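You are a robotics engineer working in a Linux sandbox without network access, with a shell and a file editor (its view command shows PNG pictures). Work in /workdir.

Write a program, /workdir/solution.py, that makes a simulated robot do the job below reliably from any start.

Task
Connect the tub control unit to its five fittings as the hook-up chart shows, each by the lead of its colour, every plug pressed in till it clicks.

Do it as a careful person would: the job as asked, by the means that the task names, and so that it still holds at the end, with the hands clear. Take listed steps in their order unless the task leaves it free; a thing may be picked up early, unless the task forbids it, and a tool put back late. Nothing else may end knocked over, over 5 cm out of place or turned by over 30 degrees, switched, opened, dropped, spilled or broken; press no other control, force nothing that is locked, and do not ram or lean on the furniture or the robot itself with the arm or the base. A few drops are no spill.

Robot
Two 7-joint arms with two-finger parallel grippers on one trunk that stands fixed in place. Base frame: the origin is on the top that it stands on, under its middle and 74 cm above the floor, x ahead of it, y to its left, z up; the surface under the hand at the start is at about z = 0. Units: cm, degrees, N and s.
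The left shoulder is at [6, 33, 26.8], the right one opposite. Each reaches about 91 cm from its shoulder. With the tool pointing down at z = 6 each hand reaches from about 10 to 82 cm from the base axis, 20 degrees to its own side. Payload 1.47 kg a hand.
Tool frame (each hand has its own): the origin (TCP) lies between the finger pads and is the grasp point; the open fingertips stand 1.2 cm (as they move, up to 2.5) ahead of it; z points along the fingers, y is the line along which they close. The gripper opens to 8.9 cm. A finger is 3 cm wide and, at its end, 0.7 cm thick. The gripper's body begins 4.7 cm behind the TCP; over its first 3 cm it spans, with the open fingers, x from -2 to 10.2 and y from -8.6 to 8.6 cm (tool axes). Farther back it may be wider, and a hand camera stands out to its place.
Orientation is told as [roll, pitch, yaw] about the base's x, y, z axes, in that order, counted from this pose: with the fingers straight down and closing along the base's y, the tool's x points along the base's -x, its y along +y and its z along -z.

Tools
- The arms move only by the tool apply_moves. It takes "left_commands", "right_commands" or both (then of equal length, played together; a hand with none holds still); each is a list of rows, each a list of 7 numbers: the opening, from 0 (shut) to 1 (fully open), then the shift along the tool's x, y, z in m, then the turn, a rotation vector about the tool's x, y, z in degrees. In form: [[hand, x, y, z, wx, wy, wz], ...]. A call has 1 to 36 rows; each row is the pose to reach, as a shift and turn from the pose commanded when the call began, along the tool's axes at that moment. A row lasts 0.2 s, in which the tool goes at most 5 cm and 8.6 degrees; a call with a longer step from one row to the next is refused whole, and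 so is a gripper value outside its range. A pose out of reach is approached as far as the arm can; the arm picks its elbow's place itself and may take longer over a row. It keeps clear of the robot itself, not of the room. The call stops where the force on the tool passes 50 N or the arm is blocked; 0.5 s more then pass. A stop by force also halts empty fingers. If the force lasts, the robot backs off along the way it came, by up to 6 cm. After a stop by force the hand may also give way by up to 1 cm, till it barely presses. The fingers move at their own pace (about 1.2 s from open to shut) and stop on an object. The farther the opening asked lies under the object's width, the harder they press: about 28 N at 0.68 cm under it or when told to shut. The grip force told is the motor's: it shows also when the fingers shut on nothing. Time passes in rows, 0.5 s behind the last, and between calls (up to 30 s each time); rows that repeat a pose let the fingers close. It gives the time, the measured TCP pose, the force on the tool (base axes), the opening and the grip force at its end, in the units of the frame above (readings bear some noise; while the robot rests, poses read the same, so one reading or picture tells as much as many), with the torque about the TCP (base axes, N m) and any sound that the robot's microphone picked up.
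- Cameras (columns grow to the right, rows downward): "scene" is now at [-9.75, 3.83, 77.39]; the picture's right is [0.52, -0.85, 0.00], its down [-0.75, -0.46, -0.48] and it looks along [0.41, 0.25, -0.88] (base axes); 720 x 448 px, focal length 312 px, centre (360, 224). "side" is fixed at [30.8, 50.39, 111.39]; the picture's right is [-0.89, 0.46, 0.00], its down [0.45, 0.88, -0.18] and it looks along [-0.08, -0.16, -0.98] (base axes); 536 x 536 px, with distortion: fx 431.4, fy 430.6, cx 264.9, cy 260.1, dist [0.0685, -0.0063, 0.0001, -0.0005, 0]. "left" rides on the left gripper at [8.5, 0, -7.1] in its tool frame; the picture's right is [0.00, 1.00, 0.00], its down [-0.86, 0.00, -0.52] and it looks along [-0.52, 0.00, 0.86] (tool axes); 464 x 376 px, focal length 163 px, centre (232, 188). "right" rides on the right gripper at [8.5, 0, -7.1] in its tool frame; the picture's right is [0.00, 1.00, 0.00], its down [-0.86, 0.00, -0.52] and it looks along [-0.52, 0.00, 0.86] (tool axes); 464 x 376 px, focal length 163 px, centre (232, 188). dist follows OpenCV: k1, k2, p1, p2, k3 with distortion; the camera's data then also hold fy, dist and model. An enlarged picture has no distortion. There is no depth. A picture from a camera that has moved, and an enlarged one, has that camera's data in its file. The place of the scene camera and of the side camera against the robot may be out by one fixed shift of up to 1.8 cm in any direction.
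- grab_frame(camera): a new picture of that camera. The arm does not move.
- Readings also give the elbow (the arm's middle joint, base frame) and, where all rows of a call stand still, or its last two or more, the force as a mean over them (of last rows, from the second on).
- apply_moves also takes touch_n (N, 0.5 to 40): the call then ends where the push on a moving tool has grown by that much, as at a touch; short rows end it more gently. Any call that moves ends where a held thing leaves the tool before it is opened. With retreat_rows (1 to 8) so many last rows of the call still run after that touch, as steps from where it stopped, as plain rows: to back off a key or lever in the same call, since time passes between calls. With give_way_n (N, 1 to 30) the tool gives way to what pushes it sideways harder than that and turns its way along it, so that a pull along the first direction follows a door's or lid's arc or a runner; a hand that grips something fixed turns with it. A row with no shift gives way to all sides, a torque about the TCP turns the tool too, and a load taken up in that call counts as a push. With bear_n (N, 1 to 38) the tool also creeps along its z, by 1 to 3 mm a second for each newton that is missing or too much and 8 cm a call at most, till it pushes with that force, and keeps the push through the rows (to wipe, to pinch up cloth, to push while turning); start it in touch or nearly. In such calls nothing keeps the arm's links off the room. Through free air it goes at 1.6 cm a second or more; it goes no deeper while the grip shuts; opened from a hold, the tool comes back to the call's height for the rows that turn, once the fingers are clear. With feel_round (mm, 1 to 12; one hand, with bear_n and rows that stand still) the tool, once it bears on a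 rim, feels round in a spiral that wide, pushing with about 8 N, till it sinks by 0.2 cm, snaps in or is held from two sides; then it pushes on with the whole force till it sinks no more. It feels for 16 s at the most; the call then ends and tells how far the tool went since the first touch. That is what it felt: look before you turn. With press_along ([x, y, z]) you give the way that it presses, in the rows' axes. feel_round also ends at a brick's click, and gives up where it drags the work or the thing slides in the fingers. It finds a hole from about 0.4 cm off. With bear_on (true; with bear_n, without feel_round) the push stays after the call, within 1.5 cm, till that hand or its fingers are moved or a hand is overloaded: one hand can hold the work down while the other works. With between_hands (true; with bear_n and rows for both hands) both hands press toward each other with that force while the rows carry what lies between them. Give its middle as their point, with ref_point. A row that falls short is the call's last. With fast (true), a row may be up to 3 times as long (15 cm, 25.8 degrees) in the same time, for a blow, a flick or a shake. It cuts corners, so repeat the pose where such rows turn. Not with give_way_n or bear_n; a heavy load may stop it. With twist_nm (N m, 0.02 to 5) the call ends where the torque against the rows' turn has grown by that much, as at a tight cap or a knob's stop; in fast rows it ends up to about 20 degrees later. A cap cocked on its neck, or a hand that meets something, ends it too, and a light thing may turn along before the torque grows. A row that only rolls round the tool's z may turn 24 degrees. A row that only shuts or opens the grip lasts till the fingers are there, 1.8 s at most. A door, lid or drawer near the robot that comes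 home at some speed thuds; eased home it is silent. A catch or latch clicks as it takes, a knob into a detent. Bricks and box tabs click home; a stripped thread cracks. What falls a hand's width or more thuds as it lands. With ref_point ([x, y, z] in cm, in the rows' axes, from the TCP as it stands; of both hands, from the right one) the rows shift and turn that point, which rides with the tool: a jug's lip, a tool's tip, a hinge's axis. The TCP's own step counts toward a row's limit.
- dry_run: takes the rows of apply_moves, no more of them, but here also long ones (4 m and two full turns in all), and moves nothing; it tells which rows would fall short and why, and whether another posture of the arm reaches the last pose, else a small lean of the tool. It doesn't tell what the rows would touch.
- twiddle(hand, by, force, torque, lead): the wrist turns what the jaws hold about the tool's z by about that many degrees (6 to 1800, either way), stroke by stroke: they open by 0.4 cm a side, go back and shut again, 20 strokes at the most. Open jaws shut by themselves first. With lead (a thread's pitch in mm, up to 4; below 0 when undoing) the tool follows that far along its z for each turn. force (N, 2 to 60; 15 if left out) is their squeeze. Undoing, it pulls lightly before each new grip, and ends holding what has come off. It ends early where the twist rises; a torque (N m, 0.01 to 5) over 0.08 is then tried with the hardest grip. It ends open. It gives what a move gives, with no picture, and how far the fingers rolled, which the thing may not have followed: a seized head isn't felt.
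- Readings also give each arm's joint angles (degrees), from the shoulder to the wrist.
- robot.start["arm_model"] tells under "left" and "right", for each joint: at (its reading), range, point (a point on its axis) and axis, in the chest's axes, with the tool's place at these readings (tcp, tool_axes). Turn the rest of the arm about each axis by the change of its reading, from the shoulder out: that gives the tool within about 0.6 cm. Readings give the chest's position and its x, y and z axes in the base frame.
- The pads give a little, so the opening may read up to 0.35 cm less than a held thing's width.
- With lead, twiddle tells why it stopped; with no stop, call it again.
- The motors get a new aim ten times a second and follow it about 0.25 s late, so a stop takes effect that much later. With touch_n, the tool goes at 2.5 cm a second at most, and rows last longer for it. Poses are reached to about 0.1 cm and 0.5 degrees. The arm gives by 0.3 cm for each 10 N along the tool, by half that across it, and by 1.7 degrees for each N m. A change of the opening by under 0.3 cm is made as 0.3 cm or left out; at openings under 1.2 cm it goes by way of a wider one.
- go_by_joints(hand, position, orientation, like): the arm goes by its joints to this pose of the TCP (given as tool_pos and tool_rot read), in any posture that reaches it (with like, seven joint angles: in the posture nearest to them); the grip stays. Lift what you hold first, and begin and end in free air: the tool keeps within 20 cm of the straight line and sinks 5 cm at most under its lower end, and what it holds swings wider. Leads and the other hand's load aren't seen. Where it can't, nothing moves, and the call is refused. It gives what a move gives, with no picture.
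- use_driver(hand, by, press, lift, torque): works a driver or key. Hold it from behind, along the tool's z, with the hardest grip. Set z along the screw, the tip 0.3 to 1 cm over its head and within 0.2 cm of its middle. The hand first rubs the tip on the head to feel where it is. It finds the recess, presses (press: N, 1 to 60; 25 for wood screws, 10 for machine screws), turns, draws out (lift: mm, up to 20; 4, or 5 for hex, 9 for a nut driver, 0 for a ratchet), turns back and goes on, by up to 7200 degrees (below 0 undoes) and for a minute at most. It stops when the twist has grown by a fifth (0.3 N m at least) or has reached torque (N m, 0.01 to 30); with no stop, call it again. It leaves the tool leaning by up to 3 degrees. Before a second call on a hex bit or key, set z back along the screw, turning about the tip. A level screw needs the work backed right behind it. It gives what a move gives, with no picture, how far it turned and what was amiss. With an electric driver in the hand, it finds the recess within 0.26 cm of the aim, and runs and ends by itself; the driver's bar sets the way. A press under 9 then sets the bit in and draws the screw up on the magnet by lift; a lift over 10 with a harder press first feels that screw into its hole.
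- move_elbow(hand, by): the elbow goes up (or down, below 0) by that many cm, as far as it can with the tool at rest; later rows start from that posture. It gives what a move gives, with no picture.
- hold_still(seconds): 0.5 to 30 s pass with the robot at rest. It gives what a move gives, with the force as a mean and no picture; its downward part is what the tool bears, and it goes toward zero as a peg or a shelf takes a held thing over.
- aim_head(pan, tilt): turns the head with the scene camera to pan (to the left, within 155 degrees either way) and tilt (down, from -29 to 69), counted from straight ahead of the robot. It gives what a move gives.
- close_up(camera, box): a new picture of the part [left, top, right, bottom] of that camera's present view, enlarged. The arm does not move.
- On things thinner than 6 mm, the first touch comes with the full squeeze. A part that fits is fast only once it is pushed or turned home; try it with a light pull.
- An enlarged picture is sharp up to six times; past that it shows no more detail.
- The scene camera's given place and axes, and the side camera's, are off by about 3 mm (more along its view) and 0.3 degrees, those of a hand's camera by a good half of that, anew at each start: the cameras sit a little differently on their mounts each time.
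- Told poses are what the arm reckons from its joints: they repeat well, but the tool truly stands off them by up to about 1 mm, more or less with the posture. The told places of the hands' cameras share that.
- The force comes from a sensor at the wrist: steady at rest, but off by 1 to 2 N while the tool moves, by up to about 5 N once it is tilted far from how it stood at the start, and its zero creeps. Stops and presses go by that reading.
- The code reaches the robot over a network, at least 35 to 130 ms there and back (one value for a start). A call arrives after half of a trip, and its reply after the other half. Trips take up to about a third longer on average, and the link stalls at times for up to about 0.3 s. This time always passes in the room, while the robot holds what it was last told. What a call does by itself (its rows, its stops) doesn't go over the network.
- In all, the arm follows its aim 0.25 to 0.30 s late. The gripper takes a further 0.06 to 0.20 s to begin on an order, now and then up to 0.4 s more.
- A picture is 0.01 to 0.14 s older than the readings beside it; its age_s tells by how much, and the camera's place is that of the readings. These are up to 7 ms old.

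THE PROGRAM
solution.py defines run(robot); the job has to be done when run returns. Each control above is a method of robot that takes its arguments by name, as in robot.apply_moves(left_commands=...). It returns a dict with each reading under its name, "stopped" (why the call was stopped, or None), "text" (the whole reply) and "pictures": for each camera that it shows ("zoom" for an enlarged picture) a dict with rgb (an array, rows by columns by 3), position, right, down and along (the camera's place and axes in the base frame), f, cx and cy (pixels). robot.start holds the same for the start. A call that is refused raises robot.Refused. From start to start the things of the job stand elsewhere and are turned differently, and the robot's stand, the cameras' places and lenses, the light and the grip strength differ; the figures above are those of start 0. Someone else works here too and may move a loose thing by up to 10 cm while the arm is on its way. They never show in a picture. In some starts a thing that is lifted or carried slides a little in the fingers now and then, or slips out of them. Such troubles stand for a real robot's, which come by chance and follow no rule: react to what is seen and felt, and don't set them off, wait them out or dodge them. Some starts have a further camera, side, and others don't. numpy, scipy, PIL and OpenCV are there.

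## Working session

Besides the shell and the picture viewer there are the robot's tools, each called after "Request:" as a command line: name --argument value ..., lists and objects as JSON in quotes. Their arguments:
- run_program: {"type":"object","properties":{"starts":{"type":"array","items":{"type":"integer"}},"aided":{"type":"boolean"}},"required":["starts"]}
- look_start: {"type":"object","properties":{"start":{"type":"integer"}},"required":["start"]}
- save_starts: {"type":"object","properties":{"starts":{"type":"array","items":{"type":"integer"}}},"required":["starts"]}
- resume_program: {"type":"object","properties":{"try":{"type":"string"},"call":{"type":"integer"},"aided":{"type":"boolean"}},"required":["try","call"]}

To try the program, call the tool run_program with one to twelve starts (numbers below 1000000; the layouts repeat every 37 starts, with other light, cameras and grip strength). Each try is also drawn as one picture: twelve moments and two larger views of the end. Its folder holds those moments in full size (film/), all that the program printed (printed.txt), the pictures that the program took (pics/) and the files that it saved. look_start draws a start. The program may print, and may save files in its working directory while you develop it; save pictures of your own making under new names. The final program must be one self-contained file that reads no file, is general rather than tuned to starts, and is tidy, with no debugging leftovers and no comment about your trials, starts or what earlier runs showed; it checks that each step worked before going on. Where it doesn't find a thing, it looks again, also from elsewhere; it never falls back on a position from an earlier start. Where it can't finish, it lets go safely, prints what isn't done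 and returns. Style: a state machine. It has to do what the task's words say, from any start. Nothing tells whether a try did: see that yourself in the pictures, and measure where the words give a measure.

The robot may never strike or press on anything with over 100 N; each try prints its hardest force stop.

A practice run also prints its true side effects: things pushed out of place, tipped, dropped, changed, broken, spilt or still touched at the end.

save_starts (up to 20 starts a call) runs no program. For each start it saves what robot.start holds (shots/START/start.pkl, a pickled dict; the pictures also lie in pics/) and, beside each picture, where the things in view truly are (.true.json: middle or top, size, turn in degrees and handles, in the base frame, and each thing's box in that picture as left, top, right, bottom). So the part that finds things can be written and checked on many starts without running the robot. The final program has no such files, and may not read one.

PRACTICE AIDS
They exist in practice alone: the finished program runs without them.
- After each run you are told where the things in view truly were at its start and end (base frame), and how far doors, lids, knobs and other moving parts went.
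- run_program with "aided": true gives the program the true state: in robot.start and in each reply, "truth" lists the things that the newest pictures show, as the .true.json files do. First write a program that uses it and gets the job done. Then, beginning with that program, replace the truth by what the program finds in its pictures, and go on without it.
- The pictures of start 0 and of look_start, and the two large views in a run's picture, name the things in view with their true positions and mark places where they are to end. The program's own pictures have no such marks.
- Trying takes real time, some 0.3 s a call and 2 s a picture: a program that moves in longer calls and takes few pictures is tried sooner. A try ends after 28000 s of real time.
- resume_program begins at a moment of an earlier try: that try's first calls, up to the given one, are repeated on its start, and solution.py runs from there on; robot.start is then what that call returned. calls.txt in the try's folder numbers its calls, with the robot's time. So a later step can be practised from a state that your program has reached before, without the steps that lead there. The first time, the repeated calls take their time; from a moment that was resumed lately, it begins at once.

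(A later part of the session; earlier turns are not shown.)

Request:
run_program --starts '[1,24,33,18,12,34,36,22,28,30,31,32]' --aided true

```text
start 1: the program ran to its end; ended at 1137 s after 660 calls; force stops 0; side effects: none; picture: runs/039_start1/film.png
truly, at the start (base frame, cm): red lead middle [53.5, 56.7, 0.3]; red plug middle [52.9, 46.3, 0.7], turned -165.0 degrees; red plug middle [59.4, 48.1, 0.7], turned -165.0 degrees; blue lead middle [36.5, 68.8, 0.3]; blue plug middle [31.3, 59.6, 0.8], turned 169.0 degrees; blue plug middle [37.9, 58.3, 0.8], turned 169.0 degrees; yellow lead middle [21.9, 69.4, 0.3]; yellow plug middle [15.4, 61.2, 0.7], turned 161.0 degrees; yellow plug middle [21.8, 58.9, 0.7], turned 161.0 degrees; green lead middle [10.7, -11.1, 0.3]; green plug middle [10.8, 0.3, 0.8], turned -18.0 degrees; green plug middle [17.3, -1.8, 0.8], turned -18.0 degrees; orange lead middle [29.1, -7.7, 0.3]; orange plug middle [32.3, 3.3, 0.8], turned -34.0 degrees; orange plug middle [38.0, -0.5, 0.8], turned -34.0 degrees; hook-up chart middle [56.9, 17.0, 13.4], turned -101.0 degrees
truly, at the end (base frame, cm): red lead middle [19.4, 43.8, 12.3]; red plug middle [29.7, 46.7, 11.4], turned -134.0 degrees; red plug middle [19.9, 34.4, 6.8], turned -44.0 degrees; blue lead middle [25.2, 41.5, 11.5]; blue plug middle [20.0, 38.8, 6.7], turned 0.0 degrees; blue plug middle [29.8, 37.7, 11.3], turned -180.0 degrees; yellow lead middle [19.4, 25.7, 16.5]; yellow plug middle [29.6, 28.8, 11.4], turned -98.0 degrees; yellow plug middle [19.9, 25.6, 6.8], turned -7.0 degrees; green lead middle [20.8, 23.1, 12.5]; green plug middle [20.3, 30.0, 6.0], turned -13.0 degrees; green plug middle [30.1, 21.0, 10.6], turned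 81.0 degrees; orange lead middle [22.1, 16.5, 10.3]; orange plug middle [20.3, 21.2, 5.9], turned -55.0 degrees; orange plug middle [30.1, 13.3, 10.6], turned 23.0 degrees; hook-up chart middle [56.9, 17.0, 13.4], turned -101.0 degrees
Setback in "take": the plug hangs awkwardly
Setback in "plug_port": the plug has slid in the right hand
Setback in "take": the plug was taken by its narrow way
Setback in "take": the plug hangs awkwardly
All five leads are plugged in.
seats 1 -0.04, KEYPAD -0.01, 2 -0.06, DRAIN -0.03, 3 0.05, LEVEL 0.08, 4 -0.06, LIGHT 0.01, 5 -0.04, HEAT 0.08
END n 660 t 1137.3 seated [2, 'DRAIN', 1, 'KEYPAD', 5, 'HEAT', 3, 'LEVEL', 4, 'LIGHT']

start 24: the program ran to its end; ended at 1039 s after 582 calls; force stops 0; side effects: none; picture: runs/039_start24/film.png
truly, at the start (base frame, cm): red lead middle [62.0, 57.1, 0.3]; red plug middle [54.0, 50.4, 0.7], turned 149.0 degrees; red plug middle [59.8, 46.9, 0.7], turned 149.0 degrees; blue lead middle [34.2, 70.8, 0.3]; blue plug middle [31.1, 60.7, 0.8], turned -178.0 degrees; blue plug middle [37.9, 60.9, 0.8], turned -178.0 degrees; yellow lead middle [17.9, 56.0, 0.3]; yellow plug middle [9.5, 49.6, 0.7], turned 147.0 degrees; yellow plug middle [15.2, 45.9, 0.7], turned 147.0 degrees; green lead middle [17.7, -7.7, 0.3]; green plug middle [18.1, 3.7, 0.8], turned -19.0 degrees; green plug middle [24.5, 1.4, 0.8], turned -19.0 degrees; orange lead middle [36.3, -8.1, 0.3]; orange plug middle [34.0, 3.0, 0.8], turned -5.0 degrees; orange plug middle [40.8, 2.4, 0.8], turned -5.0 degrees; hook-up chart middle [64.3, 20.9, 13.4], turned -84.0 degrees
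truly, at the end (base frame, cm): red lead middle [24.9, 41.9, 11.0]; red plug middle [19.9, 34.4, 6.9], turned -47.0 degrees; red plug middle [29.6, 46.7, 11.5], turned -169.0 degrees; blue lead middle [25.3, 41.7, 14.2]; blue plug middle [20.0, 38.8, 6.7], turned 0.0 degrees; blue plug middle [29.8, 37.8, 11.2], turned 180.0 degrees; yellow lead middle [22.2, 31.1, 13.5]; yellow plug middle [19.9, 25.6, 6.9], turned -17.0 degrees; yellow plug middle [29.7, 28.8, 11.5], turned -124.0 degrees; green lead middle [19.1, 22.5, 13.1]; green plug middle [30.1, 21.0, 10.5], turned 85.0 degrees; green plug middle [20.3, 30.0, 5.9], turned 2.0 degrees; orange lead middle [21.4, 15.8, 11.1]; orange plug middle [20.3, 21.2, 6.0], turned -48.0 degrees; orange plug middle [30.0, 13.3, 10.6], turned 33.0 degrees
Setback in "take": the plug hangs awkwardly
Setback in "take": the plug does not sit right in the fingers
All five leads are plugged in.
seats 1 -0.04, KEYPAD -0.10, 2 0.03, DRAIN 0.10, 3 -0.04, LEVEL -0.01, 4 0.03, LIGHT 0.06, 5 0.05, HEAT 0.12
END n 582 t 1039.2 seated [2, 'DRAIN', 1, 'KEYPAD', 5, 'HEAT', 3, 'LEVEL', 4, 'LIGHT']

start 33: the program ran to its end; ended at 1020 s after 579 calls; force stops 0; side effects: none; picture: runs/039_start33/film.png
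truly, at the start (base frame, cm): red lead middle [42.2, 68.0, 0.4]; red plug middle [41.7, 57.5, 0.8], turned -164.0 degrees; red plug middle [48.2, 59.4, 0.7], turned -164.0 degrees; blue lead middle [42.1, 58.4, 0.3]; blue plug middle [41.4, 47.8, 0.8], turned -165.0 degrees; blue plug middle [48.0, 49.6, 0.8], turned -165.0 degrees; yellow lead middle [11.8, 65.7, 0.3]; yellow plug middle [12.1, 55.2, 0.7], turned -159.0 degrees; yellow plug middle [18.5, 57.6, 0.7], turned -159.0 degrees; green lead middle [19.3, -7.1, 0.3]; green plug middle [15.2, 3.6, 0.8], turned 3.0 degrees; green plug middle [22.0, 4.0, 0.8], turned 3.0 degrees; orange lead middle [43.7, -8.6, 0.3]; orange plug middle [38.2, 1.4, 0.8], turned 12.0 degrees; orange plug middle [44.9, 2.8, 0.8], turned 12.0 degrees; hook-up chart middle [59.0, 22.6, 13.4], turned -87.0 degrees
truly, at the end (base frame, cm): red lead middle [19.0, 42.8, 14.1]; red plug middle [29.7, 46.6, 11.4], turned -132.0 degrees; red plug middle [19.9, 34.4, 6.8], turned -45.0 degrees; blue lead middle [19.6, 37.0, 16.3]; blue plug middle [29.8, 37.7, 11.3], turned -180.0 degrees; blue plug middle [20.0, 38.8, 6.8], turned 0.0 degrees; yellow lead middle [22.2, 31.0, 12.8]; yellow plug middle [19.9, 25.6, 7.0], turned -22.0 degrees; yellow plug middle [29.7, 28.8, 11.5], turned -116.0 degrees; green lead middle [19.0, 22.5, 13.4]; green plug middle [30.1, 21.0, 10.5], turned 87.0 degrees; green plug middle [20.3, 30.0, 5.9], turned 3.0 degrees; orange lead middle [18.8, 15.7, 13.1]; orange plug middle [20.3, 21.2, 6.0], turned 134.0 degrees; orange plug middle [30.1, 13.3, 10.5], turned -173.0 degrees; hook-up chart middle [59.0, 22.6, 13.4], turned -87.0 degrees
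Setback in "take": the hanging plug was not seen well enough
All five leads are plugged in.
seats 1 0.05, KEYPAD -0.01, 2 -0.06, DRAIN -0.03, 3 -0.04, LEVEL -0.01, 4 0.12, LIGHT 0.06, 5 0.05, HEAT -0.01
END n 579 t 1019.8 seated [2, 'DRAIN', 1, 'KEYPAD', 5, 'HEAT', 3, 'LEVEL', 4, 'LIGHT']

start 18: the program ran to its end; ended at 1090 s after 618 calls; force stops 0; side effects: none; picture: runs/039_start18/film.png
truly, at the start (base frame, cm): red lead middle [43.9, 74.3, 0.3]; red plug middle [39.9, 64.7, 0.7], turned 175.0 degrees; red plug middle [46.2, 64.1, 0.7], turned 175.0 degrees; blue lead middle [35.4, 66.6, 0.3]; blue plug middle [31.4, 56.7, 0.8], turned 177.0 degrees; blue plug middle [38.1, 56.4, 0.8], turned 177.0 degrees; yellow lead middle [18.0, 66.6, 0.3]; yellow plug middle [15.2, 56.4, 0.7], turned -176.0 degrees; yellow plug middle [22.0, 56.9, 0.7], turned -176.0 degrees; green lead middle [16.9, 1.2, 0.3]; green plug middle [9.1, 9.6, 0.8], turned 26.0 degrees; green plug middle [15.2, 12.6, 0.8], turned 26.0 degrees; orange lead middle [42.9, -4.1, 0.3]; orange plug middle [41.0, 7.1, 0.8], turned -7.0 degrees; orange plug middle [47.7, 6.3, 0.8], turned -7.0 degrees; hook-up chart middle [62.8, 25.5, 13.4], turned -96.0 degrees
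truly, at the end (base frame, cm): red lead middle [19.1, 42.7, 14.4]; red plug middle [29.6, 46.6, 11.5], turned -136.0 degrees; red plug middle [19.9, 34.4, 6.9], turned -40.0 degrees; blue lead middle [25.8, 41.6, 13.6]; blue plug middle [20.0, 38.8, 6.7], turned 0.0 degrees; blue plug middle [29.8, 37.8, 11.2], turned -180.0 degrees; yellow lead middle [22.5, 31.2, 12.8]; yellow plug middle [19.9, 25.6, 6.9], turned -13.0 degrees; yellow plug middle [29.6, 28.7, 11.4], turned -132.0 degrees; green lead middle [19.0, 22.6, 13.0]; green plug middle [30.1, 21.0, 10.6], turned 74.0 degrees; green plug middle [20.3, 30.0, 6.0], turned 5.0 degrees; orange lead middle [22.7, 17.1, 10.4]; orange plug middle [20.3, 21.2, 5.9], turned -45.0 degrees; orange plug middle [30.1, 13.3, 10.5], turned 13.0 degrees
Setback in "take": the plug hangs awkwardly
Setback in "pick": a pose was out of reach
All five leads are plugged in.
seats 1 -0.04, KEYPAD -0.10, 2 0.03, DRAIN 0.10, 3 0.05, LEVEL 0.08, 4 0.03, LIGHT 0.01, 5 -0.04, HEAT -0.01
END n 618 t 1089.9 seated [2, 'DRAIN', 1, 'KEYPAD', 5, 'HEAT', 3, 'LEVEL', 4, 'LIGHT']

start 12: the program ran to its end; ended at 1594 s after 853 calls; force stops 0; side effects: none; picture: runs/039_start12/film.png
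truly, at the start (base frame, cm): red lead middle [44.1, 68.5, 0.3]; red plug middle [39.0, 59.3, 0.7], turned 171.0 degrees; red plug middle [45.9, 58.2, 0.8], turned 170.0 degrees; blue lead middle [44.1, 58.5, 0.3]; blue plug middle [43.0, 48.0, 0.8], turned -167.0 degrees; blue plug middle [49.6, 49.5, 0.8], turned -167.0 degrees; yellow lead middle [11.4, 64.9, 0.3]; yellow plug middle [6.9, 55.4, 0.7], turned 174.0 degrees; yellow plug middle [13.7, 54.7, 0.7], turned 174.0 degrees; green lead middle [10.6, -6.3, 0.3]; green plug middle [10.0, 5.1, 0.8], turned -14.0 degrees; green plug middle [16.5, 3.5, 0.8], turned -14.0 degrees; orange lead middle [33.1, -10.5, 0.3]; orange plug middle [31.4, 0.8, 0.8], turned -9.0 degrees; orange plug middle [38.1, -0.3, 0.8], turned -9.0 degrees; hook-up chart middle [57.2, 18.5, 13.4], turned -78.0 degrees
truly, at the end (base frame, cm): red lead middle [24.8, 41.9, 11.0]; red plug middle [19.9, 34.4, 6.9], turned -44.0 degrees; red plug middle [29.7, 46.7, 11.4], turned -171.0 degrees; blue lead middle [19.5, 37.0, 16.3]; blue plug middle [29.7, 37.7, 11.2], turned -180.0 degrees; blue plug middle [20.0, 38.8, 6.7], turned 0.0 degrees; yellow lead middle [22.4, 31.2, 12.7]; yellow plug middle [19.9, 25.6, 7.0], turned -20.0 degrees; yellow plug middle [29.7, 28.7, 11.4], turned -122.0 degrees; green lead middle [20.5, 23.1, 12.3]; green plug middle [20.3, 30.0, 5.9], turned -22.0 degrees; green plug middle [30.1, 21.0, 10.5], turned 87.0 degrees; orange lead middle [23.7, 17.4, 10.1]; orange plug middle [20.3, 21.2, 5.9], turned -64.0 degrees; orange plug middle [30.1, 13.3, 10.5], turned 8.0 degrees; hook-up chart middle [57.2, 18.5, 13.4], turned -78.0 degrees
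Setback in "take": the plug hangs awkwardly
Setback in "plug_fitting": the plug did not click
Setback in "take": the hanging plug was not seen well enough
Setback in "take": the plug hangs awkwardly
Setback in "plug_port": a pose was out of reach
Setback in "plug_port": a pose was out of reach
Setback in "plug_port": a pose was out of reach
Setback in "plug_port": a pose was out of reach
Setback in "plug_port": a pose was out of reach
Setback in "let_hang": a pose was out of reach
Setback in "let_hang": a pose was out of reach
Setback in "let_hang": a pose was out of reach
Setback in "let_hang": a pose was out of reach
Setback in "let_hang": a pose was out of reach
All five leads are plugged in.
seats 1 -0.04, KEYPAD -0.06, 2 0.03, DRAIN -0.03, 3 -0.04, LEVEL -0.01, 4 0.12, LIGHT -0.03, 5 -0.04, HEAT -0.01
END n 853 t 1593.6 seated [2, 'DRAIN', 1, 'KEYPAD', 5, 'HEAT', 3, 'LEVEL', 4, 'LIGHT']

start 34: the program ran to its end; ended at 1049 s after 599 calls; force stops 0; side effects: none; picture: runs/039_start34/film.png
truly, at the start (base frame, cm): red lead middle [53.0, 60.8, 0.3]; red plug middle [54.3, 50.4, 0.7], turned -154.0 degrees; red plug middle [60.4, 53.4, 0.7], turned -154.0 degrees; blue lead middle [31.0, 64.3, 0.3]; blue plug middle [30.7, 53.7, 0.8], turned -163.0 degrees; blue plug middle [37.2, 55.7, 0.8], turned -163.0 degrees; yellow lead middle [19.4, 67.3, 0.3]; yellow plug middle [14.2, 58.2, 0.7], turned 170.0 degrees; yellow plug middle [20.9, 57.0, 0.7], turned 170.0 degrees; green lead middle [16.1, -11.9, 0.3]; green plug middle [15.2, -0.5, 0.8], turned -13.0 degrees; green plug middle [21.8, -2.0, 0.8], turned -13.0 degrees; orange lead middle [37.6, -8.5, 0.3]; orange plug middle [31.4, 1.1, 0.8], turned 16.0 degrees; orange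 plug middle [37.9, 2.9, 0.8], turned 16.0 degrees; hook-up chart middle [59.1, 16.7, 13.4], turned -109.0 degrees
truly, at the end (base frame, cm): red lead middle [19.2, 43.4, 13.2]; red plug middle [29.7, 46.6, 11.4], turned -134.0 degrees; red plug middle [19.9, 34.4, 6.9], turned -51.0 degrees; blue lead middle [20.4, 34.8, 12.1]; blue plug middle [29.7, 37.8, 11.2], turned -180.0 degrees; blue plug middle [20.0, 38.8, 6.7], turned 0.0 degrees; yellow lead middle [22.3, 31.4, 13.0]; yellow plug middle [19.9, 25.6, 6.9], turned -14.0 degrees; yellow plug middle [29.7, 28.8, 11.5], turned -127.0 degrees; green lead middle [19.0, 22.5, 13.7]; green plug middle [30.1, 21.0, 10.6], turned 89.0 degrees; green plug middle [20.3, 30.0, 5.9], turned 1.0 degrees; orange lead middle [19.1, 15.0, 13.3]; orange plug middle [30.1, 13.3, 10.5], turned 33.0 degrees; orange plug middle [20.3, 21.2, 6.0], turned -18.0 degrees; hook-up chart middle [59.1, 16.7, 13.4], turned -109.0 degrees
Setback in "plug_fitting": the plug did not click
All five leads are plugged in.
seats 1 -0.04, KEYPAD -0.06, 2 0.03, DRAIN -0.03, 3 -0.04, LEVEL 0.08, 4 0.03, LIGHT 0.06, 5 0.05, HEAT -0.01
END n 599 t 1048.5 seated [2, 'DRAIN', 1, 'KEYPAD', 5, 'HEAT', 3, 'LEVEL', 4, 'LIGHT']

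start 36: the program ran to its end; ended at 990 s after 539 calls; force stops 0; side effects: none; picture: runs/039_start36/film.png
truly, at the start (base frame, cm): red lead middle [40.2, 71.2, 0.3]; red plug middle [34.6, 62.2, 0.8], turned 168.0 degrees; red plug middle [41.8, 60.8, 0.7], turned 169.0 degrees; blue lead middle [32.3, 63.9, 0.3]; blue plug middle [30.4, 53.4, 0.8], turned -171.0 degrees; blue plug middle [37.2, 54.4, 0.8], turned -172.0 degrees; yellow lead middle [21.6, 70.4, 0.3]; yellow plug middle [21.5, 59.9, 0.7], turned -162.0 degrees; yellow plug middle [27.9, 62.0, 0.7], turned -162.0 degrees; green lead middle [16.9, -10.5, 0.3]; green plug middle [18.8, 0.8, 0.8], turned -27.0 degrees; green plug middle [24.8, -2.3, 0.8], turned -27.0 degrees; orange lead middle [42.6, -6.6, 0.3]; orange plug middle [35.5, 2.4, 0.8], turned 21.0 degrees; orange plug middle [41.9, 4.8, 0.8], turned 21.0 degrees; hook-up chart middle [63.3, 22.1, 13.4], turned -96.0 degrees
truly, at the end (base frame, cm): red lead middle [24.8, 41.8, 11.1]; red plug middle [19.9, 34.4, 7.0], turned -52.0 degrees; red plug middle [29.6, 46.7, 11.5], turned -162.0 degrees; blue lead middle [22.2, 34.6, 10.6]; blue plug middle [29.7, 37.8, 11.2], turned -179.0 degrees; blue plug middle [19.9, 38.8, 6.8], turned 0.0 degrees; yellow lead middle [22.4, 31.3, 13.3]; yellow plug middle [19.9, 25.6, 6.9], turned -17.0 degrees; yellow plug middle [29.6, 28.8, 11.5], turned -127.0 degrees; green lead middle [19.1, 22.5, 13.7]; green plug middle [30.1, 21.0, 10.5], turned 92.0 degrees; green plug middle [20.3, 30.0, 5.9], turned -3.0 degrees; orange lead middle [18.8, 15.7, 13.8]; orange plug middle [20.3, 21.2, 6.0], turned 130.0 degrees; orange plug middle [30.1, 13.3, 10.5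], turned -170.0 degrees
All five leads are plugged in.
seats 1 0.09, KEYPAD -0.06, 2 0.12, DRAIN 0.10, 3 -0.04, LEVEL -0.01, 4 0.03, LIGHT 0.10, 5 0.05, HEAT -0.01
END n 539 t 990.4 seated [2, 'DRAIN', 1, 'KEYPAD', 5, 'HEAT', 3, 'LEVEL', 4, 'LIGHT']

start 22: the program ran to its end; ended at 1299 s after 709 calls; force stops 0; side effects: none; picture: runs/039_start22/film.png
truly, at the start (base frame, cm): red lead middle [43.4, 71.9, 0.3]; red plug middle [44.1, 61.5, 0.7], turned -157.0 degrees; red plug middle [50.4, 64.1, 0.7], turned -157.0 degrees; blue lead middle [34.5, 68.3, 0.3]; blue plug middle [30.5, 58.4, 0.8], turned 177.0 degrees; blue plug middle [37.3, 58.1, 0.8], turned 177.0 degrees; yellow lead middle [11.1, 63.0, 0.3]; yellow plug middle [7.2, 53.2, 0.7], turned 177.0 degrees; yellow plug middle [14.0, 52.9, 0.7], turned 177.0 degrees; green lead middle [16.2, -11.8, 0.3]; green plug middle [14.7, -0.5, 0.8], turned -10.0 degrees; green plug middle [21.4, -1.6, 0.8], turned -10.0 degrees; orange lead middle [33.9, -7.9, 0.3]; orange plug middle [31.5, 3.2, 0.8], turned -5.0 degrees; orange plug middle [38.3, 2.6, 0.8], turned -5.0 degrees; hook-up chart middle [62.5, 20.0, 13.4], turned -95.0 degrees
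truly, at the end (base frame, cm): red lead middle [24.8, 42.1, 11.0]; red plug middle [19.9, 34.4, 6.8], turned -46.0 degrees; red plug middle [29.6, 46.7, 11.5], turned -167.0 degrees; blue lead middle [25.5, 41.8, 14.1]; blue plug middle [20.0, 38.8, 6.7], turned 1.0 degrees; blue plug middle [29.7, 37.8, 11.2], turned 180.0 degrees; yellow lead middle [22.4, 31.1, 13.0]; yellow plug middle [19.9, 25.6, 6.9], turned -17.0 degrees; yellow plug middle [29.7, 28.7, 11.5], turned -121.0 degrees; green lead middle [19.0, 22.5, 13.2]; green plug middle [30.1, 21.0, 10.6], turned 89.0 degrees; green plug middle [20.3, 30.0, 6.0], turned 1.0 degrees; orange lead middle [23.5, 16.6, 10.1]; orange plug middle [20.3, 21.2, 6.0], turned 3.0 degrees; orange plug middle [30.1, 13.3, 10.5], turned 35.0 degrees
Setback in "take": the plug hangs awkwardly
Setback in "plug_fitting": the plug did not click
All five leads are plugged in.
seats 1 -0.04, KEYPAD -0.06, 2 -0.06, DRAIN 0.10, 3 0.05, LEVEL 0.08, 4 0.03, LIGHT 0.06, 5 0.05, HEAT -0.01
END n 709 t 1299.2 seated [2, 'DRAIN', 1, 'KEYPAD', 5, 'HEAT', 3, 'LEVEL', 4, 'LIGHT']

start 28: the program ran to its end; ended at 1009 s after 576 calls; force stops 0; side effects: none; picture: runs/039_start28/film.png
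truly, at the start (base frame, cm): red lead middle [46.2, 66.7, 0.3]; red plug middle [44.3, 56.4, 0.7], turned -171.0 degrees; red plug middle [51.0, 57.4, 0.7], turned -171.0 degrees; blue lead middle [35.5, 73.5, 0.3]; blue plug middle [31.4, 63.7, 0.8], turned 176.0 degrees; blue plug middle [38.2, 63.2, 0.8], turned 176.0 degrees; yellow lead middle [17.4, 70.7, 0.3]; yellow plug middle [16.9, 60.2, 0.7], turned -164.0 degrees; yellow plug middle [23.4, 62.1, 0.7], turned -164.0 degrees; green lead middle [14.8, -2.1, 0.3]; green plug middle [9.9, 8.3, 0.8], turned 8.0 degrees; green plug middle [16.7, 9.2, 0.8], turned 8.0 degrees; orange lead middle [26.0, -5.9, 0.3]; orange plug middle [27.4, 5.4, 0.8], turned -24.0 degrees; orange plug middle [33.6, 2.6, 0.8], turned -24.0 degrees
truly, at the end (base frame, cm): red lead middle [19.1, 43.0, 14.1]; red plug middle [29.7, 46.7, 11.5], turned -135.0 degrees; red plug middle [19.9, 34.4, 6.9], turned -43.0 degrees; blue lead middle [25.4, 41.6, 14.2]; blue plug middle [20.0, 38.8, 6.7], turned 1.0 degrees; blue plug middle [29.8, 37.8, 11.2], turned 180.0 degrees; yellow lead middle [22.3, 31.2, 12.7]; yellow plug middle [19.9, 25.6, 6.9], turned -19.0 degrees; yellow plug middle [29.7, 28.8, 11.5], turned -120.0 degrees; green lead middle [19.0, 22.5, 13.1]; green plug middle [30.1, 21.0, 10.5], turned 87.0 degrees; green plug middle [20.3, 30.0, 6.0], turned 2.0 degrees; orange lead middle [22.5, 16.8, 10.4]; orange plug middle [20.3, 21.2, 6.0], turned -45.0 degrees; orange plug middle [30.1, 13.3, 10.5], turned 21.0 degrees; hook-up chart middle [58.5, 24.0, 13.4], turned -85.0 degrees
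Setback in "take": the plug hangs awkwardly
All five leads are plugged in.
seats 1 -0.04, KEYPAD -0.10, 2 0.03, DRAIN 0.06, 3 0.05, LEVEL -0.01, 4 0.03, LIGHT 0.06, 5 0.05, HEAT -0.01
END n 576 t 1008.6 seated [2, 'DRAIN', 1, 'KEYPAD', 5, 'HEAT', 3, 'LEVEL', 4, 'LIGHT']

start 30: the program ran to its end; ended at 2281 s after 1227 calls; force stops 0; side effects: none; picture: runs/039_start30/film.png
truly, at the start (base frame, cm): red lead middle [52.1, 58.8, 0.3]; red plug middle [55.5, 48.9, 0.7], turned -143.0 degrees; red plug middle [60.9, 53.1, 0.7], turned -143.0 degrees; blue lead middle [39.9, 54.7, 0.3]; blue plug middle [42.0, 44.3, 0.8], turned -150.0 degrees; blue plug middle [47.9, 47.8, 0.8], turned -150.0 degrees; yellow lead middle [24.2, 72.3, 0.3]; yellow plug middle [19.8, 62.7, 0.7], turned 175.0 degrees; yellow plug middle [26.6, 62.1, 0.7], turned 175.0 degrees; green lead middle [20.3, -10.9, 0.3]; green plug middle [16.9, 0.0, 0.8], turned 0.0 degrees; green plug middle [23.7, 0.0, 0.8], turned 0.0 degrees; orange lead middle [33.0, -5.4, 0.3]; orange plug middle [32.3, 6.0, 0.8], turned -14.0 degrees; orange plug middle [38.9, 4.4, 0.8], turned -14.0 degrees; hook-up chart middle [58.8, 20.2, 13.4], turned -84.0 degrees
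truly, at the end (base frame, cm): red lead middle [19.0, 41.9, 14.9]; red plug middle [29.7, 46.7, 11.4], turned -137.0 degrees; red plug middle [19.9, 34.4, 6.9], turned -37.0 degrees; blue lead middle [19.5, 37.5, 16.3]; blue plug middle [29.8, 37.8, 11.2], turned 180.0 degrees; blue plug middle [20.0, 38.8, 6.7], turned 0.0 degrees; yellow lead middle [19.5, 25.7, 16.6]; yellow plug middle [29.6, 28.8, 11.4], turned -95.0 degrees; yellow plug middle [19.9, 25.6, 6.9], turned -13.0 degrees; green lead middle [20.5, 23.1, 8.4]; green plug middle [20.3, 30.0, 6.0], turned 108.0 degrees; green plug middle [18.6, 15.5, 0.8], turned -159.0 degrees; orange lead middle [26.4, 20.9, 13.6]; orange plug middle [30.1, 13.3, 10.5], turned 128.0 degrees; orange plug middle [20.3, 21.2, 5.9], turned -10.0 degrees; hook-up chart middle [58.8, 20.2, 13.4], turned -84.0 degrees
Setback in "pick": the plug is not where it was
Setback in "take": the plug hangs awkwardly
Setback in "take": the plug hangs awkwardly
Setback in "plug_fitting": the plug has slid in the fingers
Setback in "take": the plug hangs awkwardly
Setback in "plug_fitting": the plug has slid in the fingers
Setback in "take": the plug hangs awkwardly
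Setback in "plug_fitting": the plug has slid in the fingers
Setback in "take": the hanging plug was not seen well enough
Setback in "take": the hanging plug was not seen well enough
Setback in "take": the plug hangs awkwardly
Setback in "plug_port": the plug has slid in the right hand
Setback in "plug_fitting": the plug has slid in the fingers
Setback in "take": the hanging plug was not seen well enough
Setback in "plug_fitting": the plug has slid in the fingers
Setback in "take": the hanging plug was not seen well enough
Setback in "plug_fitting": the plug has slid in the fingers
Setback in "plug_fitting": the plug has slid in the fingers
Not done: the green lead from port 3 to LEVEL.
seats 1 -0.04, KEYPAD -0.10, 2 0.03, DRAIN -0.03, 3 0.05, LEVEL OUT, 4 0.03, LIGHT 0.01, 5 -0.04, HEAT -0.01
END n 1227 t 2281.4 seated [2, 'DRAIN', 1, 'KEYPAD', 5, 'HEAT', 3, 4, 'LIGHT']

start 31: the program ran to its end; ended at 1011 s after 565 calls; force stops 0; side effects: none; picture: runs/039_start31/film.png
truly, at the start (base frame, cm): red lead middle [41.2, 72.1, 0.4]; red plug middle [43.5, 61.9, 0.8], turned -149.0 degrees; red plug middle [49.3, 65.4, 0.7], turned -149.0 degrees; blue lead middle [36.7, 70.1, 0.4]; blue plug middle [30.8, 61.4, 0.8], turned 166.0 degrees; blue plug middle [37.3, 59.5, 0.8], turned 164.0 degrees; yellow lead middle [14.0, 59.3, 0.3]; yellow plug middle [9.1, 50.0, 0.7], turned 172.0 degrees; yellow plug middle [15.8, 49.0, 0.7], turned 172.0 degrees; green lead middle [19.9, -7.2, 0.3]; green plug middle [10.4, -0.7, 0.8], turned 38.0 degrees; green plug middle [15.8, 3.5, 0.8], turned 38.0 degrees; orange lead middle [45.5, -3.1, 0.3]; orange plug middle [37.0, 4.5, 0.8], turned 31.0 degrees; orange plug middle [42.8, 8.0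, 0.8], turned 31.0 degrees; hook-up chart middle [59.7, 24.9, 13.4], turned -84.0 degrees
truly, at the end (base frame, cm): red lead middle [19.0, 43.0, 14.0]; red plug middle [29.7, 46.7, 11.4], turned -135.0 degrees; red plug middle [19.9, 34.4, 6.9], turned -42.0 degrees; blue lead middle [25.4, 41.7, 14.0]; blue plug middle [20.0, 38.8, 6.8], turned 1.0 degrees; blue plug middle [29.8, 37.8, 11.2], turned -180.0 degrees; yellow lead middle [22.2, 31.1, 12.9]; yellow plug middle [19.9, 25.6, 6.9], turned -18.0 degrees; yellow plug middle [29.6, 28.8, 11.5], turned -123.0 degrees; green lead middle [20.3, 23.0, 12.6]; green plug middle [20.3, 30.0, 5.9], turned -20.0 degrees; green plug middle [30.1, 21.0, 10.6], turned 87.0 degrees; orange lead middle [22.3, 17.3, 9.5]; orange plug middle [30.1, 13.3, 10.6], turned -151.0 degrees; orange plug middle [20.3, 21.2, 5.9], turned 167.0 degrees
All five leads are plugged in.
seats 1 0.05, KEYPAD -0.10, 2 0.03, DRAIN -0.03, 3 -0.04, LEVEL 0.08, 4 0.03, LIGHT 0.10, 5 -0.04, HEAT 0.08
END n 565 t 1010.8 seated [2, 'DRAIN', 1, 'KEYPAD', 5, 'HEAT', 3, 'LEVEL', 4, 'LIGHT']

start 32: the program ran to its end; ended at 1137 s after 617 calls; force stops 0; side effects: none; picture: runs/039_start32/film.png
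truly, at the start (base frame, cm): red lead middle [38.5, 77.0, 0.3]; red plug middle [33.9, 67.6, 0.7], turned 172.0 degrees; red plug middle [40.6, 66.7, 0.7], turned 172.0 degrees; blue lead middle [38.9, 58.2, 0.3]; blue plug middle [42.5, 49.2, 0.8], turned -138.0 degrees; blue plug middle [45.7, 50.3, 0.8], turned -156.0 degrees; yellow lead middle [19.5, 60.7, 0.3]; yellow plug middle [10.6, 55.2, 0.7], turned 141.0 degrees; yellow plug middle [15.9, 50.9, 0.7], turned 141.0 degrees; green lead middle [28.0, -10.2, 0.3]; green plug middle [22.4, -0.2, 0.8], turned 12.0 degrees; green plug middle [29.0, 1.3, 0.8], turned 12.0 degrees; orange lead middle [45.6, -4.6, 0.3]; orange plug middle [39.4, 4.9, 0.8], turned 16.0 degrees; orange plug middle [45.9, 6.8, 0.8], turned 16.0 degrees; hook-up chart middle [63.1, 42.3, 13.4], turned -94.0 degrees
truly, at the end (base frame, cm): red lead middle [23.6, 42.4, 11.4]; red plug middle [19.9, 34.4, 7.0], turned -50.0 degrees; red plug middle [29.7, 46.7, 11.4], turned -159.0 degrees; blue lead middle [22.4, 41.7, 13.8]; blue plug middle [29.8, 37.8, 11.2], turned 0.0 degrees; blue plug middle [19.9, 38.8, 6.7], turned -180.0 degrees; yellow lead middle [22.2, 31.4, 12.9]; yellow plug middle [19.9, 25.6, 6.9], turned -7.0 degrees; yellow plug middle [29.6, 28.8, 11.4], turned -128.0 degrees; green lead middle [19.1, 22.4, 13.2]; green plug middle [30.1, 21.0, 10.5], turned 94.0 degrees; green plug middle [20.3, 30.0, 5.9], turned -7.0 degrees; orange lead middle [22.2, 16.4, 10.4]; orange plug middle [20.3, 21.2, 5.9], turned -49.0 degrees; orange plug middle [30.1, 13.3, 10.5], turned 25.0 degrees
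Setback in "pick": the plug is not where it was
Setback in "take": the plug hangs awkwardly
All five leads are plugged in.
seats 1 0.00, KEYPAD -0.10, 2 0.12, DRAIN -0.03, 3 -0.04, LEVEL -0.01, 4 0.03, LIGHT 0.01, 5 -0.04, HEAT -0.01
END n 617 t 1137.3 seated [2, 'DRAIN', 1, 'KEYPAD', 5, 'HEAT', 3, 'LEVEL', 4, 'LIGHT']
```

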